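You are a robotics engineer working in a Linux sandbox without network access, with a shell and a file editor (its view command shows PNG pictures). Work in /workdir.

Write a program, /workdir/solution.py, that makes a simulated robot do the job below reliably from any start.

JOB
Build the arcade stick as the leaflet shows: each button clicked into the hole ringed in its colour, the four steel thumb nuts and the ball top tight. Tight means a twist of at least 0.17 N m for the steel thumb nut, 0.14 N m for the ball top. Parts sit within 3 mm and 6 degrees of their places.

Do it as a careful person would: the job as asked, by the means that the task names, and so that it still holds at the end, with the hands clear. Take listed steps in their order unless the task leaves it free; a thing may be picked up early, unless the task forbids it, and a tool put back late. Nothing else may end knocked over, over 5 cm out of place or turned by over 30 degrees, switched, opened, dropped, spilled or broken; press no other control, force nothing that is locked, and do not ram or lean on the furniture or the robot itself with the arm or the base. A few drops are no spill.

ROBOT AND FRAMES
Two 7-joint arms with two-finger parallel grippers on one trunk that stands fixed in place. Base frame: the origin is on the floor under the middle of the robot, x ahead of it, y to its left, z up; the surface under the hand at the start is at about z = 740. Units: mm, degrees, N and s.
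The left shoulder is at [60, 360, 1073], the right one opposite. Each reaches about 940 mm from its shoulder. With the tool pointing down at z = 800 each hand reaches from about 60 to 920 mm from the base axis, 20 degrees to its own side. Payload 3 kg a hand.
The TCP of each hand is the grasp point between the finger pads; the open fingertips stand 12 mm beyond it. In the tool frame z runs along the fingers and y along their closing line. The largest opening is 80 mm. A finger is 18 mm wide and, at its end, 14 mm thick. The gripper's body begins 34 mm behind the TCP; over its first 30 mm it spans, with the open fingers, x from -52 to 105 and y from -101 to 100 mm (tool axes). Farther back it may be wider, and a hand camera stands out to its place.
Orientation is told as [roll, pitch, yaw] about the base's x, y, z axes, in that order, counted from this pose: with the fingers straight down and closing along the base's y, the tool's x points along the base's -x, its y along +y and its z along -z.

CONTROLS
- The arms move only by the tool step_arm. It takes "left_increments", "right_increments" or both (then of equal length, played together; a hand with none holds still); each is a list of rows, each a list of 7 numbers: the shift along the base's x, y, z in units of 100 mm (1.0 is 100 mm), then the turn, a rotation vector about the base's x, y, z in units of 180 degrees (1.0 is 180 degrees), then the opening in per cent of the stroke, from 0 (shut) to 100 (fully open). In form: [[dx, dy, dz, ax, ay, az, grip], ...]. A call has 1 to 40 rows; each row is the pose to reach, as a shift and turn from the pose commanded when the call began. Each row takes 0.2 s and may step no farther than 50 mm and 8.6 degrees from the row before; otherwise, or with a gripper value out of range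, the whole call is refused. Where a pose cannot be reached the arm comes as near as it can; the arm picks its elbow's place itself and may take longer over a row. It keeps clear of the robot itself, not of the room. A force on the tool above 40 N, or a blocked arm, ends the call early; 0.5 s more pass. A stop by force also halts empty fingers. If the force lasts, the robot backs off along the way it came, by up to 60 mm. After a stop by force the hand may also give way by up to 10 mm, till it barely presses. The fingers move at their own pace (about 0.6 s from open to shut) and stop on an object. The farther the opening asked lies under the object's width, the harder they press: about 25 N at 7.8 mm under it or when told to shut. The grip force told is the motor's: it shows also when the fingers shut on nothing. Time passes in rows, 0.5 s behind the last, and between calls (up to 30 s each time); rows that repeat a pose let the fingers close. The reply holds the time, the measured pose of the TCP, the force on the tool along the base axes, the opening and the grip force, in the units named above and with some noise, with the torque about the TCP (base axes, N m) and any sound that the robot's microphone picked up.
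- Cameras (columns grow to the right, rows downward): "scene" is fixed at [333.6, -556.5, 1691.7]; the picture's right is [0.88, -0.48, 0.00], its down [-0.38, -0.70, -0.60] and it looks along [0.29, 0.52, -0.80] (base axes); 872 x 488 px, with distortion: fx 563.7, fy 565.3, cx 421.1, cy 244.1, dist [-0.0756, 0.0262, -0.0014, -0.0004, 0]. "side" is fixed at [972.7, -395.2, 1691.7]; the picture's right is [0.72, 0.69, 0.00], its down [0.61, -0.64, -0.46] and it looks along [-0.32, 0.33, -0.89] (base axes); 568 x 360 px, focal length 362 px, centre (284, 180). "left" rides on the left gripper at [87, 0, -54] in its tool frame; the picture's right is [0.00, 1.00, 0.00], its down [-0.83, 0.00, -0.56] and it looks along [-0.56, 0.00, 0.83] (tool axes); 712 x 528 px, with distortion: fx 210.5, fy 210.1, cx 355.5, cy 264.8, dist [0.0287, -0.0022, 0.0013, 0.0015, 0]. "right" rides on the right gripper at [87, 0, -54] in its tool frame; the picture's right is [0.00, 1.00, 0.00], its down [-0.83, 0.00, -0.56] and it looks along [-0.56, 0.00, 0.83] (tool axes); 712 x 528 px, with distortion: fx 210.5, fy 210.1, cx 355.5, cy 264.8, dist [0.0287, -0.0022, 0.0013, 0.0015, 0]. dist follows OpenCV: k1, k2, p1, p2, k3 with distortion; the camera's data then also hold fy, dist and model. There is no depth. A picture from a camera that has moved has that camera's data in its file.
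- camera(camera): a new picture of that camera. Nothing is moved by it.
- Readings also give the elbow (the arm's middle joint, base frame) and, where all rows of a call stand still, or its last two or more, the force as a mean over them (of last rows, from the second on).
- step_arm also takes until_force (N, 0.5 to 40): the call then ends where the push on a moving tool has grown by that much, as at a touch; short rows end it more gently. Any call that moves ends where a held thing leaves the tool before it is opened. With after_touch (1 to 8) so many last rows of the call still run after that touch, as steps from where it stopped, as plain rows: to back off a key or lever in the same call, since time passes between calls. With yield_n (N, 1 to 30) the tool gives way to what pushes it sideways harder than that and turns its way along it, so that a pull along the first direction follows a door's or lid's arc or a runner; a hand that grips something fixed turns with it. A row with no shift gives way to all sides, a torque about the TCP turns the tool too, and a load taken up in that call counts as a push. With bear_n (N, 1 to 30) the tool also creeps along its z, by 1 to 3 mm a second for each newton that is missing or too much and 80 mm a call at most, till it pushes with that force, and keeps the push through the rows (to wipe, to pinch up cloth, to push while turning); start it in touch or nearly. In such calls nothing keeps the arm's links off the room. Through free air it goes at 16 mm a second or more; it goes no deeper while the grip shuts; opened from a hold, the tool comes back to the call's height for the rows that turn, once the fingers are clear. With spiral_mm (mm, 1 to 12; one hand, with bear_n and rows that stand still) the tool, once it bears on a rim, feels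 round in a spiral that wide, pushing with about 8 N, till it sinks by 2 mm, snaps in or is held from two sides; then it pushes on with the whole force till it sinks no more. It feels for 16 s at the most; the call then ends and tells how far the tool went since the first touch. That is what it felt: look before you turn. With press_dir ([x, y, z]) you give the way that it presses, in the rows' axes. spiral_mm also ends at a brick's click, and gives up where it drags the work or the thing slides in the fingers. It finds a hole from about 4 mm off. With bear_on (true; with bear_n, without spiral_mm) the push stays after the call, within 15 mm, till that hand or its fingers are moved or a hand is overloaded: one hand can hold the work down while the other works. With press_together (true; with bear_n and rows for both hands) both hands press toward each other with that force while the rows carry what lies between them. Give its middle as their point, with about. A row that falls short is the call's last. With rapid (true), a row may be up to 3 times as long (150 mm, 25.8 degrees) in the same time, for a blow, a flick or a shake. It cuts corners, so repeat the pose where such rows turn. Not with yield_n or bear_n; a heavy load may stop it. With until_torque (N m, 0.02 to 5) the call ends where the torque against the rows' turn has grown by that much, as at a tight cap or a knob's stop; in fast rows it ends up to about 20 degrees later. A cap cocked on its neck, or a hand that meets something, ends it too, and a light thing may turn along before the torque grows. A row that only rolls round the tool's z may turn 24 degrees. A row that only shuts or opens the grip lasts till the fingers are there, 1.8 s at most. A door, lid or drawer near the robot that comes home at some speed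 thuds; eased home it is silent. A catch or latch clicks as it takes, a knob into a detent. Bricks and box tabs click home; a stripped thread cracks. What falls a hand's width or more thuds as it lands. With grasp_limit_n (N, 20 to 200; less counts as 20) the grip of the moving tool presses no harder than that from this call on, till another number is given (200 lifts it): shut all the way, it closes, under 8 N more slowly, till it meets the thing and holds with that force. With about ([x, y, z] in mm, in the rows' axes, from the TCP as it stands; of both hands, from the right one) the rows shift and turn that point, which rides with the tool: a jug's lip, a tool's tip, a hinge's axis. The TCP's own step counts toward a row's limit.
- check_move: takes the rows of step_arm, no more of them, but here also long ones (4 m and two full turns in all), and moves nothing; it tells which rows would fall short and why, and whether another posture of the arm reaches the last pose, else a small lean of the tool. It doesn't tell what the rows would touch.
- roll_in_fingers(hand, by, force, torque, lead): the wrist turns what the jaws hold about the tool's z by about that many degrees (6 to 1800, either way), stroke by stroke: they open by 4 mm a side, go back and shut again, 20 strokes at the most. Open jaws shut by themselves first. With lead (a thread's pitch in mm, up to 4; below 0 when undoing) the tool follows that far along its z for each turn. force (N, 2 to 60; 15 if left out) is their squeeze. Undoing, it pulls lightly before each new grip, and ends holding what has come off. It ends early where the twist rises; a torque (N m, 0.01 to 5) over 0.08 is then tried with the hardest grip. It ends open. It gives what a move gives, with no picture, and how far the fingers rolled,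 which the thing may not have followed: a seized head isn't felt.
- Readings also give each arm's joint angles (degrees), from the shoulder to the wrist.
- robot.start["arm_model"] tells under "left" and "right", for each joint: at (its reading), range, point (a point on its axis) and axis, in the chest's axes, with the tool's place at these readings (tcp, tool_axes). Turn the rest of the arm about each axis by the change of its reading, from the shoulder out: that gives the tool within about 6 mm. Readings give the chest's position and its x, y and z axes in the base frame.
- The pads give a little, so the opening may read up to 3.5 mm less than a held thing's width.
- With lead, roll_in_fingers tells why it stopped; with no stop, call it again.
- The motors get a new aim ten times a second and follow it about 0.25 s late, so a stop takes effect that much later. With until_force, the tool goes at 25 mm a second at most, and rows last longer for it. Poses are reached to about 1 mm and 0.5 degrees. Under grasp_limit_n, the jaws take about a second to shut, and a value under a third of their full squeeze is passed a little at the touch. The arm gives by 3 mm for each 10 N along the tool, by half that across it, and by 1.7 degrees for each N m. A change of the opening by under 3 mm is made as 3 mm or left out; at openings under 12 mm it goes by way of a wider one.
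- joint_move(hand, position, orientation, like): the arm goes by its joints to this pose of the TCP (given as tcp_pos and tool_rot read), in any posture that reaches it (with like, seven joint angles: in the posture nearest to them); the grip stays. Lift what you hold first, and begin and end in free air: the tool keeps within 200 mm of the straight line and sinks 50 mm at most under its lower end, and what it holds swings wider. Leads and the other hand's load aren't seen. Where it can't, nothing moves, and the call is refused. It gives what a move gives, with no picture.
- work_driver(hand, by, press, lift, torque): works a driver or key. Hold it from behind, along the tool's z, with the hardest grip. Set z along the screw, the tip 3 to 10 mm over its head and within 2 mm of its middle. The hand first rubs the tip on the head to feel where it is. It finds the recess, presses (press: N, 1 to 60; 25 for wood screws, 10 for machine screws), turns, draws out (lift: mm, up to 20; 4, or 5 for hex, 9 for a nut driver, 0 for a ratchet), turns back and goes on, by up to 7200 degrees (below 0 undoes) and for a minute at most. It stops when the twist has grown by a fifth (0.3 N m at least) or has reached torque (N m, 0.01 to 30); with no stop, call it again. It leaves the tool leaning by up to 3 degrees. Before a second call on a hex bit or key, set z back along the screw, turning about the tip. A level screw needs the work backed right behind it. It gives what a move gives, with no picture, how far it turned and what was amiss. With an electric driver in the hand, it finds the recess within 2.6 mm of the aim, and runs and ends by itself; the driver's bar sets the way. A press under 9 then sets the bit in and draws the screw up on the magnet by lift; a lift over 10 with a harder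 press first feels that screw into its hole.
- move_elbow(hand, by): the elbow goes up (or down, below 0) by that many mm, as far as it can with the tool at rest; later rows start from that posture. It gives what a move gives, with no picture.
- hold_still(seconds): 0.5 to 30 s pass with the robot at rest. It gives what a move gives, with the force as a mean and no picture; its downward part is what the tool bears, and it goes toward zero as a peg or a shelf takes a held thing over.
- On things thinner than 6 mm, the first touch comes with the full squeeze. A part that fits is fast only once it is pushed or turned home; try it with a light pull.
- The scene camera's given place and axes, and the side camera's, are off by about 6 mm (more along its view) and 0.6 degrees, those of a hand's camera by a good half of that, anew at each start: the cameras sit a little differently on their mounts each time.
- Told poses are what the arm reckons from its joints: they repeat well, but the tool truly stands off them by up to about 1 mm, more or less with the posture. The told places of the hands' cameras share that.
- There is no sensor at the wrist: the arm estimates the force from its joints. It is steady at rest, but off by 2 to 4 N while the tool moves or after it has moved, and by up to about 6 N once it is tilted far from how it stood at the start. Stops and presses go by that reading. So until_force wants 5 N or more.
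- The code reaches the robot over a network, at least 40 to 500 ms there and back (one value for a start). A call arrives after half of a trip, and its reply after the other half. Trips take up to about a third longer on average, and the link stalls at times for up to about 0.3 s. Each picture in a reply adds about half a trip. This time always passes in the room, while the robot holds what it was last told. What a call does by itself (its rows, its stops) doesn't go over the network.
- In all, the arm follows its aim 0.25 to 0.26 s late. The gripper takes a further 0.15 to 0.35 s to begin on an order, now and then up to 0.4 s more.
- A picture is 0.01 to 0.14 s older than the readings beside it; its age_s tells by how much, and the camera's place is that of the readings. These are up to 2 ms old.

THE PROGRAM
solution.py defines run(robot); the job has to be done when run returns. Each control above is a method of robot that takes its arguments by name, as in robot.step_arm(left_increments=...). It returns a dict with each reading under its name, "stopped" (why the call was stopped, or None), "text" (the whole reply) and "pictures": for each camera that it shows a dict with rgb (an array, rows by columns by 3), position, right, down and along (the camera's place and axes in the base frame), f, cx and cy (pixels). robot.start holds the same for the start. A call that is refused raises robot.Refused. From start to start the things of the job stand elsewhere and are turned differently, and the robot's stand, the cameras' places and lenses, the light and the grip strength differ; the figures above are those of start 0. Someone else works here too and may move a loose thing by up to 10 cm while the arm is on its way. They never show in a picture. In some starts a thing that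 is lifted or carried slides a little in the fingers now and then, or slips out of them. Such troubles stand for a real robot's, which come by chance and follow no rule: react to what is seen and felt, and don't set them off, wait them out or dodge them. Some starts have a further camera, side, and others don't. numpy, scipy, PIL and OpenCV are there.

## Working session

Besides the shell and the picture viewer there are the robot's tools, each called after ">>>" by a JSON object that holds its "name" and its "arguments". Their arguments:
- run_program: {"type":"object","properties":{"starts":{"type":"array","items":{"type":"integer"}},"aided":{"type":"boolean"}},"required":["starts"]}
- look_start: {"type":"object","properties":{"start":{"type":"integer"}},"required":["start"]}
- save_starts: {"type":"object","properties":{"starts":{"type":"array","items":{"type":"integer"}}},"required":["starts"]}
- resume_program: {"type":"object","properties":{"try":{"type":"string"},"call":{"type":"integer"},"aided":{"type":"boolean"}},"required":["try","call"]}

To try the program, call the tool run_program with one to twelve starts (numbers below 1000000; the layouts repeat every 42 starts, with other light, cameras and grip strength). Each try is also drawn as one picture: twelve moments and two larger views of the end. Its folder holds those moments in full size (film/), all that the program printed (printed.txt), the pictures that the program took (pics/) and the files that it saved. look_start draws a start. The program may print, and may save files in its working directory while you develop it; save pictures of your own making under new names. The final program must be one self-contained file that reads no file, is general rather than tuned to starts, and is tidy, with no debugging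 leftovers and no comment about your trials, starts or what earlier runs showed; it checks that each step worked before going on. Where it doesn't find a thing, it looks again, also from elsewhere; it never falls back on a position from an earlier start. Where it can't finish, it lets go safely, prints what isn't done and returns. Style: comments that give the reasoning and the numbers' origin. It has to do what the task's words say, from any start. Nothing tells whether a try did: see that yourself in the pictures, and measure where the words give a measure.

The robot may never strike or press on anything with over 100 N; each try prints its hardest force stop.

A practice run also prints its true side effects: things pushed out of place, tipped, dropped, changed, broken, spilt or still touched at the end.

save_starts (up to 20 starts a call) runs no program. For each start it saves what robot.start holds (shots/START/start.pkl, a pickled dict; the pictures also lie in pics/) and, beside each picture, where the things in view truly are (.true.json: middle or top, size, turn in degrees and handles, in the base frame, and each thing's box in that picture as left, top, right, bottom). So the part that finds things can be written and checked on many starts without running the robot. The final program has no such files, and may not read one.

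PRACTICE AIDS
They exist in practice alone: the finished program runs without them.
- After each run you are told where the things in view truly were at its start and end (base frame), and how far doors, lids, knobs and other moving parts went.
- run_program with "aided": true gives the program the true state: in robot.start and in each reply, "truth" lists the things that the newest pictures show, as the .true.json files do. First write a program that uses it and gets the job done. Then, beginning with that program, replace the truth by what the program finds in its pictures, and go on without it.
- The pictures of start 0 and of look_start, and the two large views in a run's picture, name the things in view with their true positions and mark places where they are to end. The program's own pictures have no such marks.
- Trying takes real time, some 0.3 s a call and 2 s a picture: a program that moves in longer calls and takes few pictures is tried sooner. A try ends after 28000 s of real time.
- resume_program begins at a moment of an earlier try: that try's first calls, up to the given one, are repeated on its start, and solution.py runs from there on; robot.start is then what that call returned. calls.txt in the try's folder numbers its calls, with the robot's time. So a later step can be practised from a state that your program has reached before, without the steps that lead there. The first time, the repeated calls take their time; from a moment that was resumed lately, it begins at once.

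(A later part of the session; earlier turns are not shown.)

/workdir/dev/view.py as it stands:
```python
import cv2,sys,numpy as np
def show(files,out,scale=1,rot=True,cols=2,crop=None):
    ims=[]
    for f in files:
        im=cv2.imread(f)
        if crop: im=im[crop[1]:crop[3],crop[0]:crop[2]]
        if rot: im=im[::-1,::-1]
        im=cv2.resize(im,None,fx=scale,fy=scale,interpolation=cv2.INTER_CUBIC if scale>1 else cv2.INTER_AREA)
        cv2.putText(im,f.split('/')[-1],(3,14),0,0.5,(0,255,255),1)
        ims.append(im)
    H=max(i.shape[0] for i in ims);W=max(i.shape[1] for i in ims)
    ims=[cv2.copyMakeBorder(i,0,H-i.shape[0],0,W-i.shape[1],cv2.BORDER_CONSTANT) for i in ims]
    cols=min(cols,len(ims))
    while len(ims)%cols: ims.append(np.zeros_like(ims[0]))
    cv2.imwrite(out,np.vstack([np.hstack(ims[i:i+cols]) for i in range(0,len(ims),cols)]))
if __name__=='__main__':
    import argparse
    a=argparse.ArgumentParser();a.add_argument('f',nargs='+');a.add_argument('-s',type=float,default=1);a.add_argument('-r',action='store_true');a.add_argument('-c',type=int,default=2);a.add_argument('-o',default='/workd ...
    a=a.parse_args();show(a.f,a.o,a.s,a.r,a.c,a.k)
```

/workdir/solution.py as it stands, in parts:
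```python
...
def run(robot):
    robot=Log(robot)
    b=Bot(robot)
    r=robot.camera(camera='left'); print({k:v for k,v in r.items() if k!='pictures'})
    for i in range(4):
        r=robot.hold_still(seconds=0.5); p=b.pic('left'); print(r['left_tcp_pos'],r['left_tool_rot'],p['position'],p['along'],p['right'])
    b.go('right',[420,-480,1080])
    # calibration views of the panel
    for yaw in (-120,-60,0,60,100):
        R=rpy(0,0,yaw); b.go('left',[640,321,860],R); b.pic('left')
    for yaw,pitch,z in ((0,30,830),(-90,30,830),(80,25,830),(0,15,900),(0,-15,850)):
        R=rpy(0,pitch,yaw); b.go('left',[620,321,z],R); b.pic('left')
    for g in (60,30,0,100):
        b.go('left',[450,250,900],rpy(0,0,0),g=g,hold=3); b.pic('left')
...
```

```bash
mkdir -p /workdir/dev/src && cd /workdir/dev && cat > base1.py <<'E'
import math, time, pickle
import numpy as np, cv2
from scipy.spatial.transform import Rotation as Rot
np.set_printoptions(precision=2,suppress=True,linewidth=200)
R0=np.diag([-1.,1,-1])
def rv(v): return Rot.from_rotvec(v,degrees=True).as_matrix()
def rz(a): return rv([0,0,a])
def rpy(r,p,y): return Rot.from_euler('xyz',[r,p,y],degrees=True).as_matrix()@R0
def trot(yaw,lean=(0,0)): return rv([lean[0],lean[1],0])@rz(yaw)@R0
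def split(R):
    u=-R[:,2]; ax=np.cross([0,0,1],u); s=np.linalg.norm(ax)
    lean=ax/s*math.degrees(math.atan2(s,u[2])) if s>1e-9 else np.zeros(3)
    M=rv(-lean)@R@R0
    return math.degrees(math.atan2(M[1,0],M[0,0])),lean[:2]
def pitch(yaw,a):
    "lean about the closing line; a>0 points the camera more steeply down"
    return (rz(yaw)@np.array([0,a,0.]))[:2]
SH={'left':np.array([60,360,1073.]),'right':np.array([60,-360,1073.])}
class Log:
    def __init__(s,robot):
        s.r=robot; s.start=robot.start; s.log=[('start',{},robot.start)]; s.Refused=robot.Refused
    def __getattr__(s,n):
        f=getattr(s.r,n)
        def g(**k):
            r=f(**k); s.log.append((n,k,r)); return r
        return g
    def save(s): pickle.dump(s.log,open('log.pkl','wb'))
class Arm:
    def __init__(s,robot,h):
        s.r=robot; s.h=h; s.last=robot.start; s.sync(); s.grip=s.last[h+'_grip_width']; s.v=True
    def get(s,k): return np.array(s.last[s.h+'_'+k],float)
    def meas(s):
        p=s.get('tcp_pos'); yaw,lean=split(rpy(*s.get('tool_rot')))
        d=p-SH[s.h]; az=math.degrees(math.atan2(d[1],d[0])); j=s.get('joint angles')[6]
        est=az+(j if s.h=='left' else -j)
        return p,yaw+360*round((est-yaw)/360),lean
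    def sync(s): s.p,s.yaw,s.lean=s.meas()
    @property
    def R(s): return trot(s.yaw,s.lean)
    def go(s,p=None,yaw=None,lean=None,g=None,step=45,ang=8,hold=0,**kw):
        p=s.p if p is None else np.array(p,float); yaw=s.yaw if yaw is None else yaw
        lean=s.lean if lean is None else np.array(lean,float); g=s.grip if g is None else g
        if abs(yaw-s.yaw)>170:
            s.go((p+s.p)/2,(yaw+s.yaw)/2,(lean+s.lean)/2,g,step,ang)
        n=max(1,int(math.ceil(max(np.linalg.norm(p-s.p)/step,math.hypot(yaw-s.yaw,np.linalg.norm(lean-s.lean))/ang))))
        rows=[]
        for k in range(1,n+1):
            t=k/n; R=trot(s.yaw+t*(yaw-s.yaw),s.lean+t*(lean-s.lean))
            rows.append([float(x) for x in list((p-s.p)*t/100)+list(Rot.from_matrix(R@s.R.T).as_rotvec()/math.pi)+[min(100,max(0,g/0.8))]])
        rows+=[rows[-1]]*hold
        s.last=s.r.step_arm(**{s.h+'_increments':rows},**kw); s.grip=g
        m=s.meas()
        if s.last['stopped'] or np.linalg.norm(m[0]-p)>4 or abs(m[1]-yaw)>3 or 'bear_n' in kw: s.sync()
        else: s.p,s.yaw,s.lean=p,yaw,lean
        s.rep(f'go {p} {yaw:.1f}')
        return s.last
    def rep(s,tag=''):
        m=s.meas()
        extra=[l for l in s.last['text'].split('\n') if not l.startswith(('left_','right_','time_s','chest','left joints','right joints'))]
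        if s.v: print(len(s.r.log)-1,s.h[0],tag,'->',m[0],round(m[1],1),m[2],'F',s.get('contact_force'),'M',s.get('moment'),'w',s.get('grip_width'),s.get('finger_force'),'t',s.last['time_s'],*extra)
    def by(s,d,**kw): return s.go(s.p+np.array(d,float),**kw)
    def call(s,name,**kw):
        s.last=getattr(s.r,name)(**kw); s.rep(name); return s.last
    def pic(s,c=None):
        r=s.r.camera(camera=c or s.h); print(len(s.r.log)-1,'pic'); return r['pictures'][c or s.h]
E
cat > e1.py <<'E'
def run(robot):
    robot=Log(robot)
    L=Arm(robot,'left'); R=Arm(robot,'right')
    R.go([420,-480,1080])
    for p,yaw,pt in (([640,60,870],0,0),([640,60,850],-90,0),([640,100,850],-90,20),([640,60,850],-160,0),([640,60,850],70,0),([640,100,830],0,25),([640,-10,810],-90,10),([640,-10,800],0,0),([640,110,800],0,0)):
        L.go(p,yaw,pitch(yaw,pt)); L.pic()
    L.go([640,100,900],0,(0,0))
    for p,yaw,pt in (([780,168,860],0,0),([780,168,860],-90,0),([780,168,860],60,0),([770,168,860],-170,15),([790,70,850],-20,-10),([790,70,850],-80,-10),([770,60,860],50,-5),([770,70,860],-170,20)):
        L.go(p,yaw,pitch(yaw,pt)); L.pic()
    L.go([600,250,1000],0,(0,0))
    L.go([420,480,1080])
    for p,yaw,pt in (([640,0,870],0,0),([640,0,870],90,0),([640,0,870],170,0),([640,0,870],-70,0),([640,-30,830],10,25),([790,-54,830],20,-5),([780,-54,830],90,0),([745,-236,815],0,0),([745,-236,815],80,0),([800,-330,815],0,0),([800,-330,815],80,0),([597,-183,820],0,0),([597,-183,820],80,0),([597,-183,900],0,0),([431,-184,900],0,0),([431,-184,760],0,0),([431,-184,900],0,0),([521,-289,810],0,0),([521,-289,760],0,0),([521,-289,900],0,0)):
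        R.go(p,yaw,pitch(yaw,pt)); R.pic()
    R.pic('scene')
    robot.save()
E
cat base1.py e1.py > ../solution.py
```

```text
(no output)
```

>>> {"name": "run_program", "arguments": {"starts": [0], "aided": true}}

```text
start 0: the program ran to its end; ended at 155 s after 83 calls; force stops 0; side effects: none; picture: runs/007_start0/film.png
truly, at the start (base frame, mm): lever unit middle [780.0, 168.0, 780.0], turned -93.0 degrees; encoder board middle [819.0, 66.0, 759.0], turned 74.0 degrees; shaft sleeve middle [745.0, -236.0, 757.0], turned 2.0 degrees; dust washer middle [798.0, -54.0, 757.0], turned -91.0 degrees; control panel middle [640.0, 321.0, 768.0], turned -5.0 degrees; steel thumb nut middle [597.0, -183.0, 746.0], turned 176.0 degrees; steel thumb nut middle [502.0, -60.0, 746.0], turned 147.0 degrees; steel thumb nut middle [431.0, -184.0, 746.0], turned 165.0 degrees; steel thumb nut middle [450.0, -83.0, 746.0], turned -133.0 degrees; red arcade button middle [701.0, -300.0, 755.0], turned 42.0 degrees; yellow arcade button middle [667.0, -227.0, 755.0], turned -96.0 degrees; blue arcade button middle [831.0, -246.0, 755.0], turned 111.0 degrees; white arcade button middle [825.0, -371.0, 755.0], turned 86.0 degrees; blue arcade button middle [521.0, -289.0, 755.0], turned 172.0 degrees; white arcade button middle [731.0, -187.0, 755.0], turned 168.0 degrees; red arcade button middle [657.0, -134.0, 755.0], turned -95.0 degrees
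truly, at the end (base frame, mm): lever unit middle [780.0, 168.0, 780.0], turned -93.0 degrees; encoder board middle [819.0, 66.0, 759.0], turned 74.0 degrees; shaft sleeve middle [745.0, -236.0, 757.0], turned 2.0 degrees; dust washer middle [798.0, -54.0, 757.0], turned -91.0 degrees; control panel middle [640.0, 321.0, 768.0], turned -5.0 degrees; steel thumb nut middle [597.0, -183.0, 746.0], turned 176.0 degrees; steel thumb nut middle [502.0, -60.0, 746.0], turned 147.0 degrees; steel thumb nut middle [431.0, -184.0, 746.0], turned 165.0 degrees; steel thumb nut middle [450.0, -83.0, 746.0], turned -133.0 degrees; red arcade button middle [701.0, -300.0, 755.0], turned 42.0 degrees; yellow arcade button middle [667.0, -227.0, 755.0], turned -96.0 degrees; blue arcade button middle [831.0, -246.0, 755.0], turned 111.0 degrees; white arcade button middle [825.0, -371.0, 755.0], turned 86.0 degrees; blue arcade button middle [521.0, -289.0, 755.0], turned 172.0 degrees; white arcade button middle [731.0, -187.0, 755.0], turned 168.0 degrees; red arcade button middle [657.0, -134.0, 755.0], turned -95.0 degrees
] 50.0 -> [640.   -0.5 870.1] 49.9 [0.12 0.29] F [ 0.6  0.1 -0.7] M [-0.06  0.11 -0.09] w 80.0 0.1 t 102.2
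49 r go [640.   0. 870.] -70.0 -> [639.8   0.2 869.9] -70.3 [0.12 0.26] F [ 0.1  0.5 -1.3] M [-0.26 -0.01 -0.15] w 80.0 0.0 t 106.1
50 pic
51 r go [640. -30. 830.] 10.0 -> [639.3 -30.2 829.5] 9.8 [-4.26 24.64] F [-0.2  1.  -0.1] M [-0.28  0.03  0.09] w 80.0 0.0 t 109.8
52 pic
53 r go [790. -54. 830.] 20.0 -> [789.4 -54.4 830.3] 20.2 [ 1.9  -4.31] F [-0.6  0.5 -0.2] M [-0.33 -0.28  0.04] w 80.0 0.1 t 111.9
54 pic
55 r go [780. -54. 830.] 90.0 -> [779.6 -53.4 829.9] 90.2 [-0.   0.1] F [ 0.9  1.  -0.5] M [-0.46  0.08  0.05] w 80.0 0.0 t 115.2
56 pic
57 r go [ 745. -236.  815.] 0.0 -> [ 744.1 -235.5  815.1] -0.1 [-0.1 -0.1] F [ 0.1  1.2 -0.6] M [-0.24 -0.02 -0.13] w 80.0 0.0 t 118.9
58 pic
59 r go [ 745. -236.  815.] 80.0 -> [ 744.6 -236.1  814.7] 80.0 [-0.12 -0.08] F [ 0.4  1.2 -0.9] M [-0.34  0.13  0.07] w 80.0 0.0 t 122.4
60 pic
61 r go [ 800. -330.  815.] 0.0 -> [ 799.1 -329.8  815.4] -0.4 [0.2 0.1] F [0.  0.8 0.7] M [-0.37 -0.23  0.05] w 80.0 0.1 t 125.8
62 pic
63 r go [ 800. -330.  815.] 80.0 -> [ 799.2 -329.6  815.1] 80.2 [-0.03 -0.2 ] F [-0.2  1.  -0.3] M [-0.41 -0.08 -0.17] w 80.0 0.1 t 129.2
64 pic
65 r go [ 597. -183.  820.] 0.0 -> [ 596.6 -183.6  819.8] -0.1 [ 0.2 -0.1] F [0.2 1.8 0.4] M [-0.33  0.16  0.12] w 80.0 0.1 t 132.7
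66 pic
67 r go [ 597. -183.  820.] 80.0 -> [ 596.8 -183.8  819.9] 80.1 [-0.18  0.13] F [ 0.2  1.5 -0.4] M [-0.5   0.05  0.14] w 80.0 0.1 t 136.2
68 pic
69 r go [ 597. -183.  900.] 0.0 -> [ 597.  -183.1  899.9] -0.2 [ 0.2 -0.2] F [ 0.2  1.  -0.4] M [-0.28  0.17  0.18] w 80.0 0.0 t 139.5
70 pic
71 r go [ 431. -184.  900.] 0.0 -> [ 431.3 -183.8  900. ] 0.0 [0.  0.1] F [-0.3  0.5 -0.6] M [-0.15  0.   -0.08] w 80.0 0.0 t 142.4
72 pic
73 r go [ 431. -184.  760.] 0.0 -> [ 431.1 -184.   759.6] 0.0 [0.  0.2] F [-1.   1.  -0.6] M [-0.22 -0.05 -0.12] w 80.0 0.1 t 144.5
74 pic
75 r go [ 431. -184.  900.] 0.0 -> [ 431.2 -183.7  900.2] 0.0 [ 0.1 -0. ] F [ 0.6 -0.1 -1.3] M [-0.28  0.07 -0.16] w 80.0 0.2 t 146.7
76 pic
77 r go [ 521. -289.  810.] 0.0 -> [ 521.7 -288.6  810.3] -0.0 [0.1 0.2] F [-0.7  0.9  0.3] M [-0.22 -0.1   0.03] w 80.0 0.0 t 148.8
78 pic
79 r go [ 521. -289.  760.] 0.0 -> [ 521.2 -289.4  760. ] 0.0 [0. 0.] F [ 0.7  0.8 -0.9] M [-0.32  0.03 -0.06] w 80.0 0.1 t 151.4
80 pic
81 r go [ 521. -289.  900.] 0.0 -> [ 520.6 -289.8  899.7] -0.1 [ 0.1 -0. ] F [ 0.   0.4 -0.9] M [-0.23  0.04 -0.08] w 80.0 0.1 t 153.5
82 pic
83 pic
```

```bash
cd /workdir/runs/007_start0/pics; ls *.png | tr '\n' ' '; python3 /workdir/dev/view.py 022_left.png 024_left.png 026_left.png 029_left.png 031_left.png 033_left.png 035_left.png 038_left.png -r -s 1.9 -k 226 170 486 420 -c 4;
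```

```text
000_left.png 000_right.png 000_scene.png 000_side.png 003_left.png 006_left.png 008_left.png 011_left.png 015_left.png 017_left.png 020_left.png 022_left.png 025_left.png 028_left.png 031_left.png 034_left.png 038_left.png 041_left.png 043_left.png 046_left.png 050_left.png 056_right.png 058_right.png 061_right.png 065_right.png 067_right.png 070_right.png 072_right.png 075_right.png 077_right.png 080_right.png 082_right.png 085_right.png 087_right.png 089_right.png 092_right.png 094_right.png 096_right.png 099_right.png 101_right.png 103_right.png 104_scene.png [ WARN:0@0.029] global loadsave.cpp:275 findDecoder imread_('024_left.png'): can't open/read file: check file path/integrity
Traceback (most recent call last):
  File "/workdir/dev/view.py", line 19, in <module>
    a=a.parse_args();show(a.f,a.o,a.s,a.r,a.c,a.k)
                     ~~~~^^^^^^^^^^^^^^^^^^^^^^^^^
  File "/workdir/dev/view.py", line 6, in show
    if crop: im=im[crop[1]:crop[3],crop[0]:crop[2]]
                ~~^^^^^^^^^^^^^^^^^^^^^^^^^^^^^^^^^
TypeError: 'NoneType' object is not subscriptable
```

```bash
cd /workdir/runs/007_start0/pics; python3 /workdir/dev/view.py 028_left.png 031_left.png 034_left.png 038_left.png 041_left.png 043_left.png 046_left.png 050_left.png -r -s 2.4 -k 256 170 456 400 -c 4; python3 /workdir/dev/view.py 070_right.png 075_right.png 080_right.png 082_right.png 085_right.png 094_right.png 099_right.png 101_right.png -r -s 2.4 -k 256 170 456 420 -c 4 -o /workdir/pics/m2.png
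```

```text
(no output)
```

View /workdir/pics/m.png

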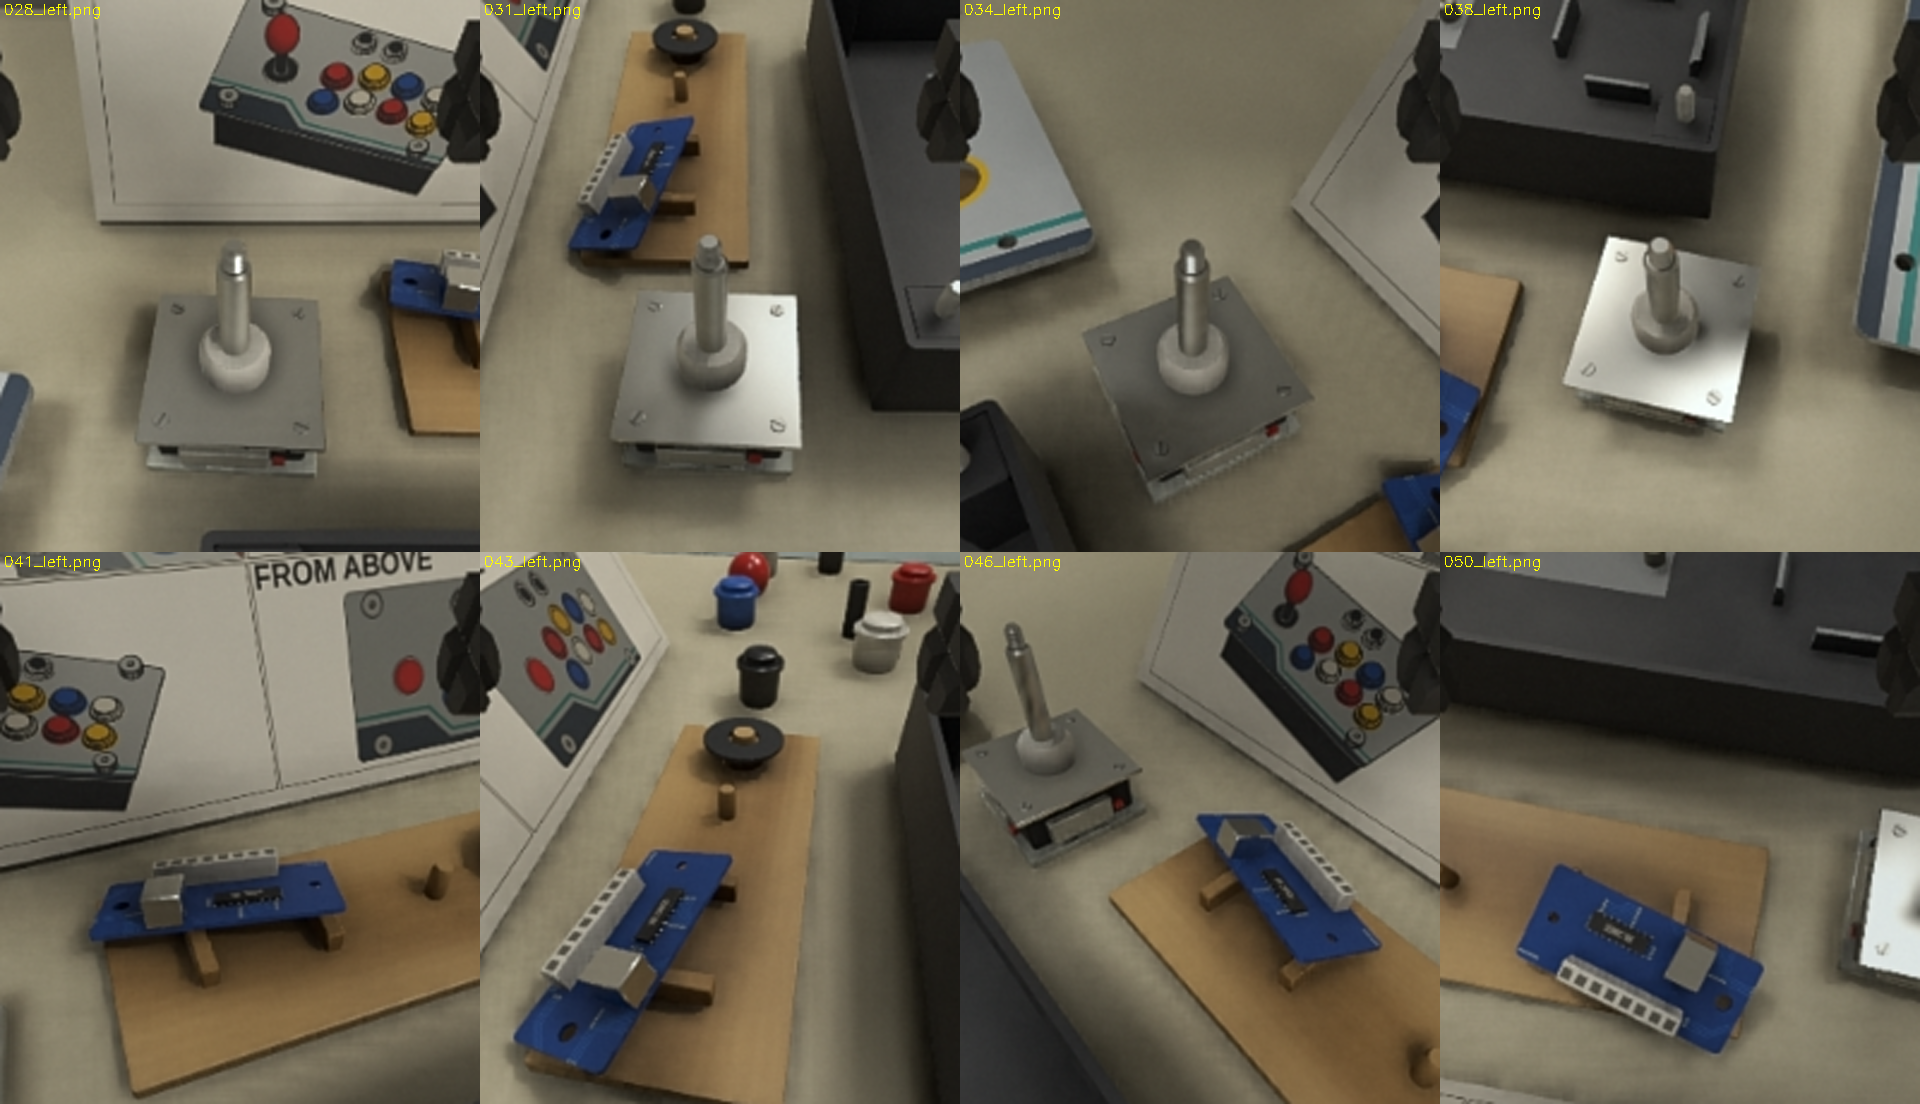

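View /workdir/pics/m2.png

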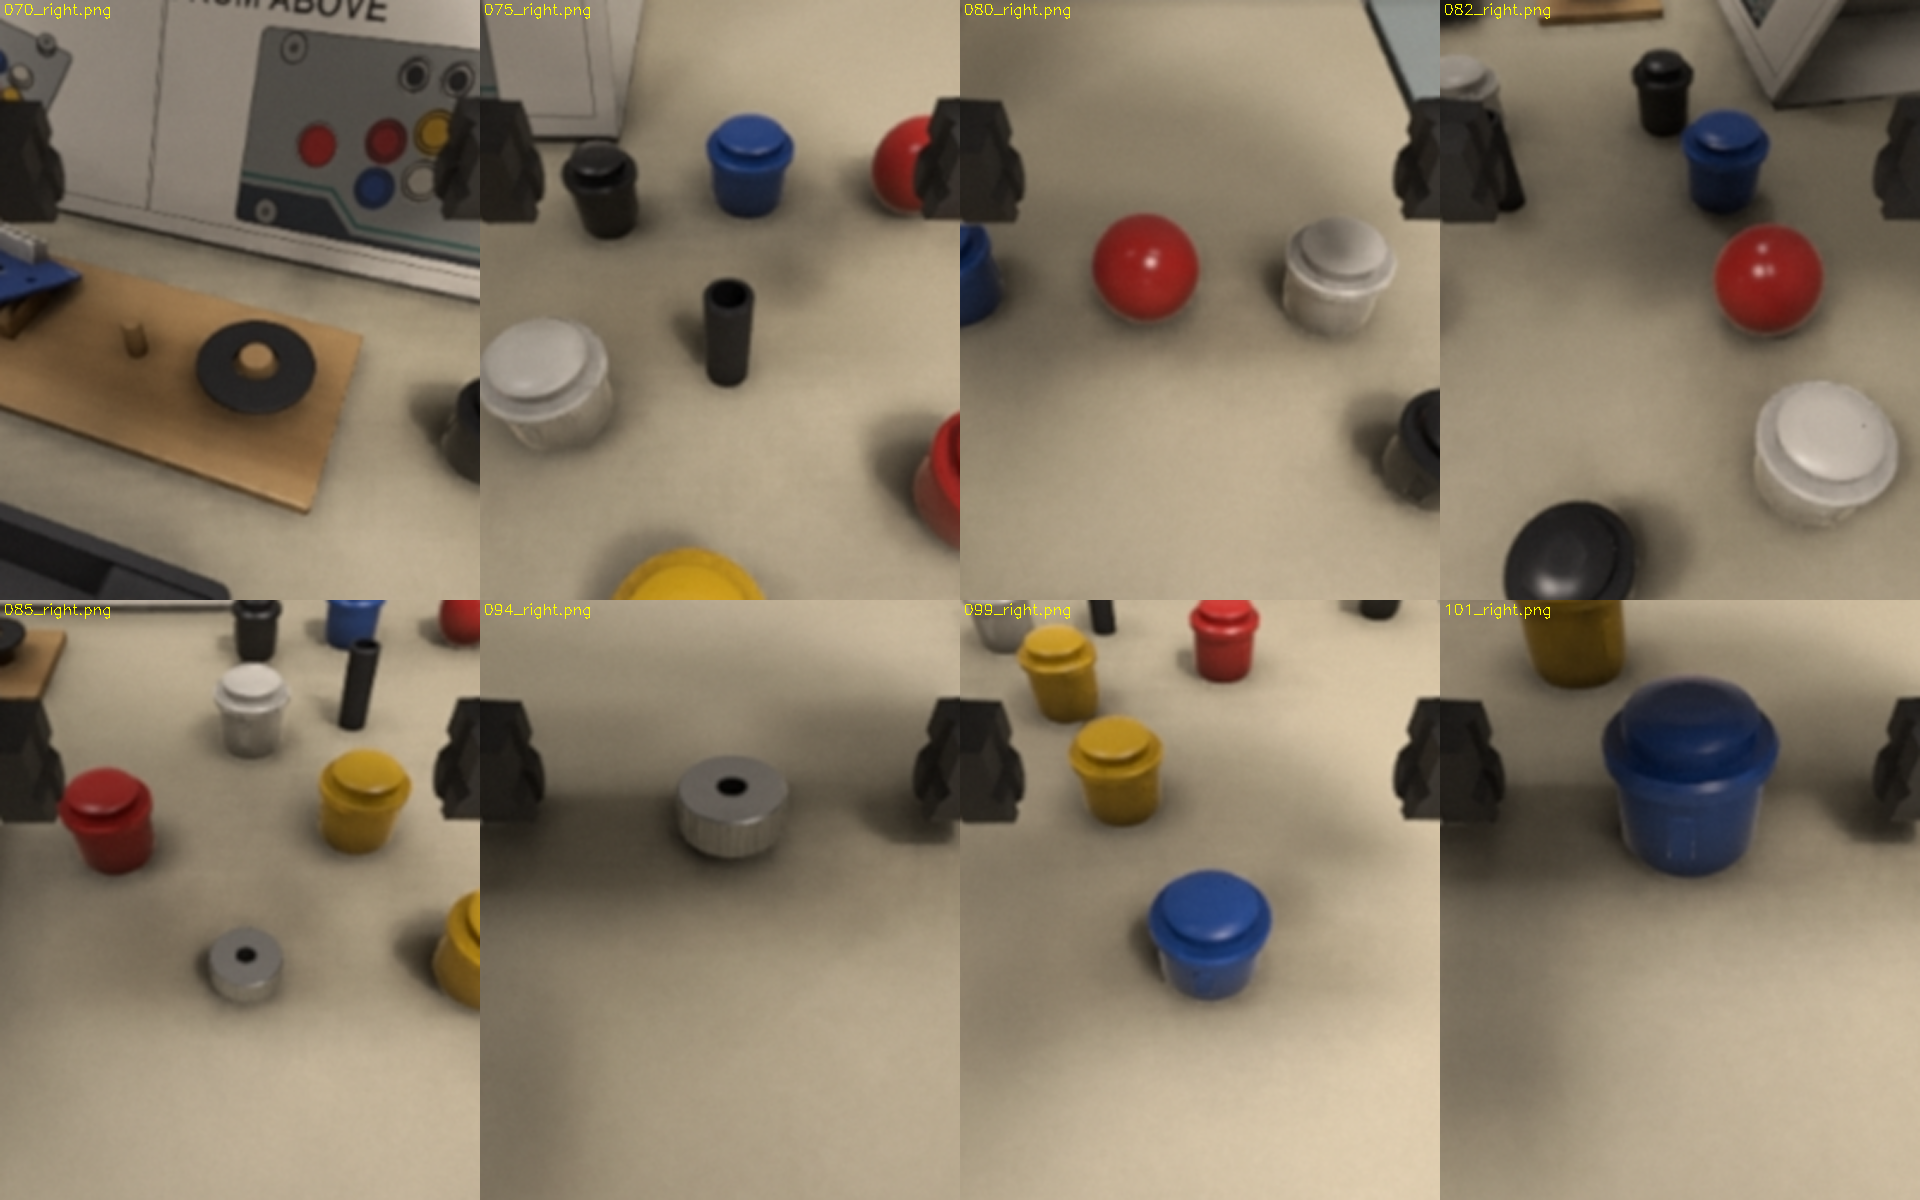

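```bash
cd /workdir/dev && cat > vis0.py <<'E'
import pickle, math
import numpy as np, cv2
from scipy.optimize import least_squares
from scipy.ndimage import map_coordinates
from base1 import *
class View:
    def __init__(s,pic,name='',fix=None,read=None):
        s.rgb=pic['rgb']; s.name=name; s.read=read
        s.f=np.array([pic['f'],pic.get('fy',pic['f'])]); s.c=np.array([pic['cx'],pic['cy']]); s.dist=np.array(pic.get('dist',np.zeros(5)),float)
        s.R0=Rot.from_matrix(np.array([pic['right'],pic['down'],pic['along']]).T).as_matrix(); s.p0=np.array(pic['position'],float)
        s.set(np.zeros(6) if fix is None else fix)
        s.img=cv2.GaussianBlur(s.rgb.astype(np.float32),(0,0),0.6)
    def set(s,fix):
        s.R=s.R0@rv(fix[3:]); s.p=s.p0+s.R0@fix[:3]
    def proj(s,P):
        q=(np.asarray(P,float)-s.p)@s.R; z=np.maximum(q[...,2],1e-3); x=q[...,0]/z; y=q[...,1]/z
        r=x*x+y*y; r=np.minimum(r,9); k1,k2,p1,p2,_=s.dist; k=1+k1*r+k2*r*r
        return np.stack([x*k+2*p1*x*y+p2*(r+2*x*x),y*k+p1*(r+2*y*y)+2*p2*x*y],-1)*s.f+s.c
    def ray(s,uv):
        uv=np.asarray(uv,float); K=np.array([[s.f[0],0,s.c[0]],[0,s.f[1],s.c[1]],[0,0,1]])
        n=cv2.undistortPointsIter(uv.reshape(-1,1,2),K,s.dist,None,None,(3,20,1e-6)).reshape(uv.shape)
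        return np.concatenate([n,np.ones(n.shape[:-1]+(1,))],-1)@s.R.T
    def onz(s,uv,z):
        d=s.ray(uv); return s.p+d*((z-s.p[2])/d[...,2])[...,None]
    def ortho(s,T,xr,yr,z,k=4):
        x,y=np.meshgrid(np.arange(xr[0],xr[1],1/k),np.arange(yr[1],yr[0],-1/k))
        P=np.stack([x,y,np.full_like(x,z)],-1)@T[0].T+T[1]
        uv=s.proj(P).astype(np.float32)
        return cv2.remap(s.rgb,uv[...,0],uv[...,1],cv2.INTER_CUBIC)
    def sample(s,uv):
        sh=uv.shape[:-1]; u=uv.reshape(-1,2)
        return np.stack([map_coordinates(s.img[...,c],[u[:,1],u[:,0]],order=1,mode='nearest') for c in range(3)],-1).reshape(sh+(3,))
def load(run):
    import glob
    log=pickle.load(open(glob.glob(f'/workdir/runs/{run:03d}_*/log.pkl')[0],'rb')); V={}; last=None
    for i,(n,k,r) in enumerate(log):
        if 'left_tcp_pos' in r: last=r
        if n=='camera': V[i]=View(r['pictures'][k['camera']],k['camera'],read=last)
    return V
def save(im,f='m'): cv2.imwrite(f'/workdir/pics/{f}.png',np.ascontiguousarray(im[...,::-1]))
def grid(im,xr,yr,k,step=10):
    im=im.copy()
    for x in range(int(math.ceil(xr[0]/step))*step,int(xr[1]),step):
        u=int(round((x-xr[0])*k)); im[::4,u]=(0,255,255); cv2.putText(im,str(x),(u+1,10),0,0.35,(255,0,255),1)
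    for y in range(int(math.ceil(yr[0]/step))*step,int(yr[1]),step):
        v=min(im.shape[0]-1,int(round((yr[1]-y)*k))); im[v,::4]=(0,255,255); cv2.putText(im,str(y),(1,v-1),0,0.35,(255,0,255),1)
    return im
E
python3 - <<'E'
from vis0 import *
V=load(6); print([(i,v.name,v.p.round()) for i,v in V.items()][:18])
ids=list(V)
T=(rz(-5),np.array([640,321,770.]))
xr,yr=(-150,150),(-90,90)
save(grid(V[ids[11]].ortho(T,xr,yr,0,5),xr,yr,5))
E
```

```text
[(1, 'left', array([ 467.,  226., 1067.])), (3, 'left', array([ 467.,  226., 1067.])), (5, 'left', array([ 467.,  226., 1067.])), (7, 'left', array([ 467.,  226., 1067.])), (9, 'left', array([ 467.,  226., 1067.])), (12, 'left', array([684., 396., 913.])), (14, 'left', array([597., 396., 913.])), (16, 'left', array([554., 322., 914.])), (18, 'left', array([596., 247., 913.])), (20, 'left', array([654., 236., 913.])), (22, 'left', array([572., 321., 919.])), (24, 'left', array([621., 369., 919.])), (26, 'left', array([610., 266., 914.])), (28, 'left', array([551., 321., 974.])), (30, 'left', array([523., 321., 879.])), (32, 'left', array([363., 250., 953.])), (34, 'left', array([363., 250., 953.])), (36, 'left', array([363., 250., 953.]))]
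```

View /workdir/pics/m.png

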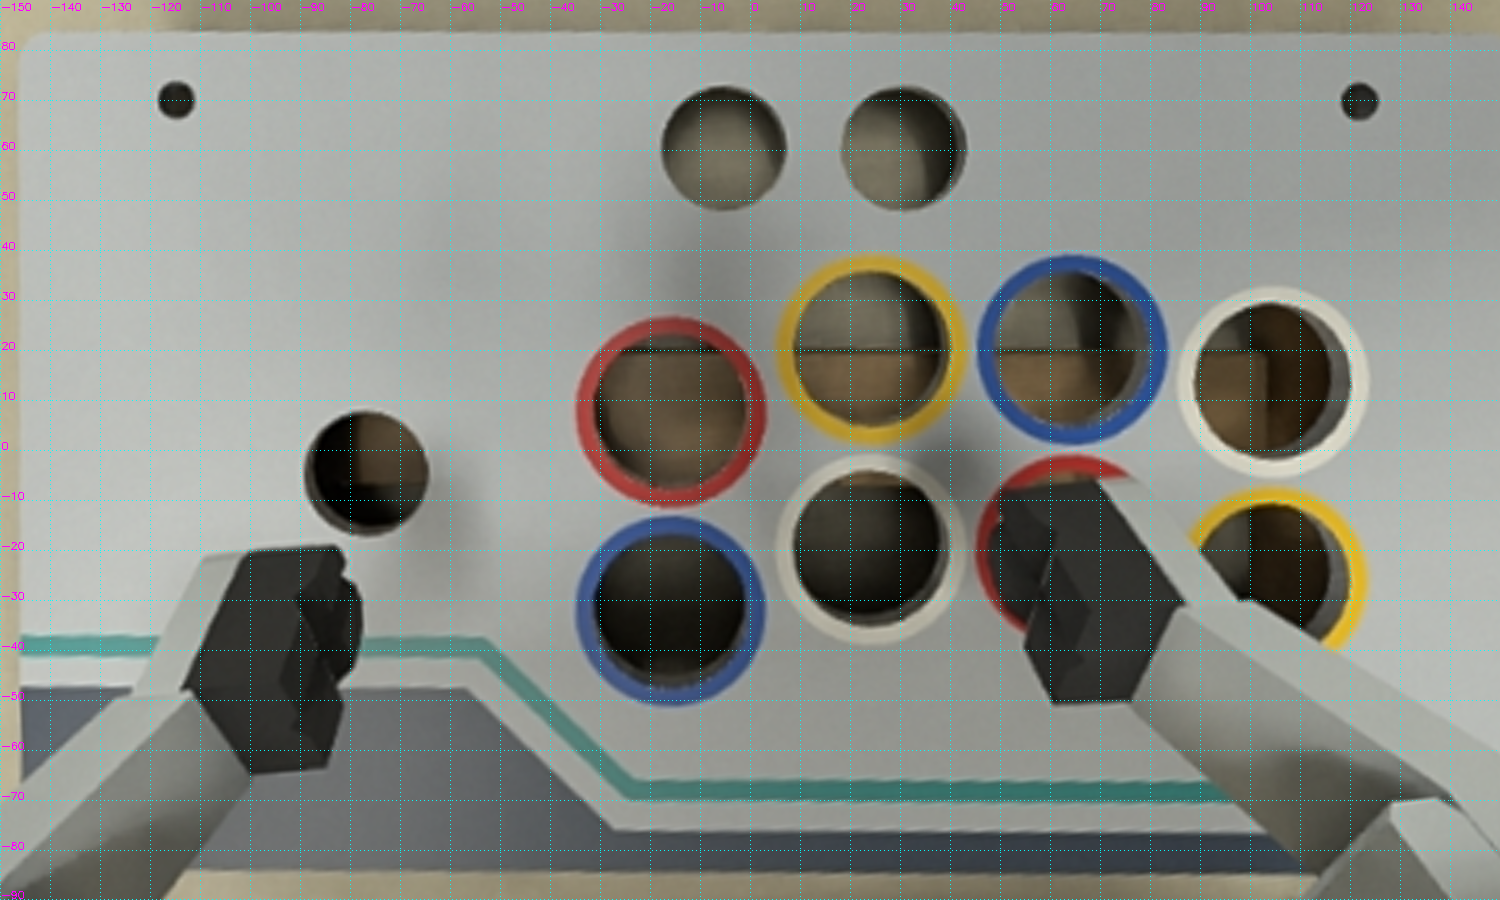

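```bash
cd /workdir/dev && cat >> vis0.py <<'E'
def edges(v,P,T,w,pol=None):
    "strongest colour step across the curve; returns measured px, normals, strength"
    uv=v.proj(P); t=v.proj(P+0.05*T)-uv; t/=np.linalg.norm(t,axis=1,keepdims=True)+1e-9
    n=np.stack([t[:,1],-t[:,0]],1)
    s=np.arange(-w-0.75,w+0.76,0.25)
    prof=sum(v.sample(uv[:,None]+s[None,:,None]*n[:,None]+a*t[:,None]) for a in (-0.8,0,0.8))/3
    d=prof[:,4:]-prof[:,:-4]; s=s[2:-2]
    g=np.linalg.norm(d,axis=2)
    if pol is not None: g=np.where((d.sum(2)*np.reshape(pol,(-1,1)))>=0,g,0)
    k=g[:,1:-1].argmax(1)+1; i=np.arange(len(P)); a,b,c=g[i,k-1],g[i,k],g[i,k+1]
    off=s[k]+0.25*np.clip(0.5*(a-c)/np.minimum(a-2*b+c,-1e-6),-1,1)
    ok=(b>=a)&(b>=c)&(uv[:,0]>8)&(uv[:,1]>8)&(uv[:,0]<v.rgb.shape[1]-8)&(uv[:,1]<v.rgb.shape[0]-8)
    return uv+off[:,None]*n,n,b*ok
def circ(c,r,n=24):
    a=np.arange(n)*2*np.pi/n; u=np.stack([np.cos(a),np.sin(a),0*a],1)
    return np.array(c)+r*u,np.stack([-u[:,1],u[:,0],0*a],1)
def line(a,b,n=10):
    a=np.array(a,float);b=np.array(b,float); t=((np.arange(n)+.5)/n)[:,None]
    return a+(b-a)*t,np.tile((b-a)/np.linalg.norm(b-a),(n,1))
def cat(L): return tuple(np.concatenate(x) for x in zip(*L))
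def fmask(uv):
    u,v=uv[:,0],uv[:,1]; d=np.abs(u-356)
    return (v>470)|((v>325)&(d>78)&(d<135+(v-325)*1.2))
def overlay(v,P,k=2,crop=None,col=(0,255,255)):
    im=cv2.resize(v.rgb,None,fx=k,fy=k,interpolation=cv2.INTER_CUBIC)
    for u in v.proj(P): cv2.circle(im,tuple(np.clip((u*k+(k-1)/2)*16,-1e5,1e5).astype(int)),12,col,-1,cv2.LINE_AA,4)
    if crop: im=im[crop[1]*k:crop[3]*k,crop[0]*k:crop[2]*k]
    return im[::-1,::-1]
E
cat > m1.py <<'E'
from vis0 import *
V=load(6); vs=[V[i] for i in (12,14,16,18,20,22,24,26,28,30)]
C=[(-17,8,18),(-17,-30,18),(21,19,18),(21,-19,18),(59,19,18),(59,-19,18),(97,13,18),(97,-25,18),(-7,57,12),(27,57,12),(-75,-4,12),(-112.5,66,3.6),(112.5,66,3.6),(112.5,-66,3.6),(-112.5,-66,3.6)]
def model(g,box=(-142,142,-80,80)):
    L=[circ((x,y,0),r) for x,y,r in g.reshape(-1,3)]
    a,b,c,d=box
    L+=[line((a+8,d,0),(b-8,d,0),30),line((a+8,c,0),(b-8,c,0),30),line((a,c+8,0),(a,d-8,0),20),line((b,c+8,0),(b,d-8,0),20)]
    return cat(L)
x=np.r_[0,0,6,0,0,0, 640,321,770,-5,np.array(C,float).ravel()]
def world(x):
    P,T=model(x[10:]); R=rz(x[9]); return P@R.T+x[6:9],T@R.T
for it,w in enumerate((6,6,5,4,3,2,1.5,1.5)):
    for v in vs: v.set(x[:6])
    P,T=world(x); M=[]
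    for v in vs:
        m,n,s=edges(v,P,T,w); M.append((m,n,(s>8)&~fmask(m)))
    nf=10 if it<5 else len(x)
    def res(y):
        z=np.r_[y,x[nf:]]; P,_=world(z); out=[]
        for v,(m,n,ok) in zip(vs,M):
            v.set(z[:6]); out.append(((v.proj(P)-m)*n).sum(1)[ok])
        return np.concatenate(out)
    r=least_squares(res,x[:nf],loss='cauchy',f_scale=max(0.5,w/4),max_nfev=20); x[:nf]=r.x
    print(w,x[:10],np.median(np.abs(r.fun)),len(r.fun))
print(x[10:].reshape(-1,3))
for v in vs: v.set(x[:6])
P,T=world(x)
for v in vs:
    m,n,s=edges(v,P,T,1.5); ok=(s>8)&~fmask(m)
    def res(y):
        Q=(P-x[6:9])@rv(y[3:]).T+x[6:9]+y[:3]; return ((v.proj(Q)-m)*n).sum(1)[ok]
    r=least_squares(res,np.zeros(6),loss='cauchy',f_scale=.5); print(r.x,np.median(np.abs(r.fun)))
np.save('fix0L.npy',x[:6])
E
python3 m1.py
```

```text
6 [ -1.97   0.64   7.87  -0.23  -0.03   0.02 639.08 320.97 769.26  -4.98] 0.8626630475767908 3532
6 [ -2.02   0.57   8.43  -0.28  -0.1    0.   639.15 320.89 769.1   -4.99] 0.8098321568093754 3929
5 [ -1.98   0.67   8.47  -0.25  -0.1   -0.02 639.13 320.89 769.11  -4.97] 0.745966631461439 3804
4 [ -1.99   0.67   8.42  -0.25  -0.09   0.   639.05 320.92 769.13  -4.96] 0.6568322567433009 3704
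3 [ -1.98   0.65   8.39  -0.25  -0.09   0.03 638.94 320.99 769.19  -4.96] 0.5251015821502927 3594
2 [ -1.74   0.26   8.14  -0.39  -0.16  -0.03 639.56 320.63 769.41  -5.09] 0.16839798301686937 3558
1.5 [ -1.73   0.26   8.13  -0.4   -0.16  -0.03 639.6  320.62 769.44  -5.09] 0.17147527529179216 3815
1.5 [ -1.73   0.25   8.13  -0.4   -0.16  -0.03 639.6  320.62 769.43  -5.09] 0.17254141130541878 3828
[[ -17.97    7.9    18.04]
 [ -17.97  -30.     18.11]
 [  20.1    19.91   18.06]
 [  20.07  -18.1    18.08]
 [  58.12   19.87   18.06]
 [  58.08  -18.13   18.03]
 [  96.2    13.84   18.08]
 [  96.21  -24.13   18.03]
 [  -8.02   57.98   11.81]
 [  26.04   58.     11.82]
 [ -75.98   -3.98   11.76]
 [-111.91   66.99    3.53]
 [ 112.07   66.96    3.42]
 [ 111.96  -66.81    3.51]
 [-111.94  -67.01    3.47]]
[-0.04 -0.08  0.11  0.01  0.02  0.01] 0.1116035613187428
[-0.08  0.04 -0.18  0.03  0.    0.02] 0.0747877954892692
[ 0.17  0.14 -0.22  0.06  0.02 -0.  ] 0.09363574420265931
[ 0.23 -0.04  0.03 -0.01  0.08  0.02] 0.10387712727296332
[0.04 0.   0.12 0.01 0.07 0.01] 0.10124307404927547
[-0.04 -0.07  0.03  0.09 -0.02  0.  ] 0.08372443054138666
[ 0.04  0.02  0.22 -0.07 -0.01  0.02] 0.09567126461978268
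[-0.04 -0.07  0.24  0.11  0.07  0.  ] 0.10023340422198981
[ 0.04 -0.23 -0.32  0.02  0.01  0.01] 0.11114821309439267
[ 0.04  0.09 -0.32  0.03  0.08  0.01] 0.10172275684372309
```

```bash
cd /workdir/dev && cat >> vis0.py <<'E'
def tri(obs):
    A=np.zeros((3,3));B=np.zeros(3)
    for v,uv in obs:
        d=v.ray(np.array(uv,float)); d/=np.linalg.norm(d);M=np.eye(3)-np.outer(d,d);A+=M;B+=M@v.p
    return np.linalg.solve(A,B)
def gam(im,g=0.55): return (255*(im/255.)**g).astype(np.uint8)
E
python3 - <<'E'
from vis0 import *
V=load(7); f=np.load('fix0L.npy')
for v in V.values():
    if v.name=='left': v.set(f)
print([(i,v.name[0],v.p.round()) for i,v in V.items()][:17])
T=(rz(-90),np.array([640,43,0.]))
xr,yr=(-140,140),(-95,95)
ids=list(V)
save(np.vstack([np.hstack([grid(gam(V[ids[i]].ortho(T,xr,yr,z,3.5)),xr,yr,3.5,20) for i in (0,3)]) for z in (782,744)]))
E
```

```text
[(3, 'l', array([558.,  59., 916.])), (5, 'l', array([639., 142., 897.])), (7, 'l', array([639., 161., 922.])), (9, 'l', array([716.,  89., 897.])), (12, 'l', array([613., -17., 897.])), (14, 'l', array([586.,  99., 907.])), (16, 'l', array([638.,  63., 870.])), (18, 'l', array([558., -12., 846.])), (20, 'l', array([558., 108., 847.])), (23, 'l', array([698., 167., 907.])), (25, 'l', array([778., 249., 907.])), (27, 'l', array([741.,  96., 907.])), (30, 'l', array([835., 181., 926.])), (32, 'l', array([706.,  99., 881.])), (34, 'l', array([773., 157., 882.])), (36, 'l', array([716.,  -7., 899.])), (39, 'l', array([830.,  83., 932.]))]
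```

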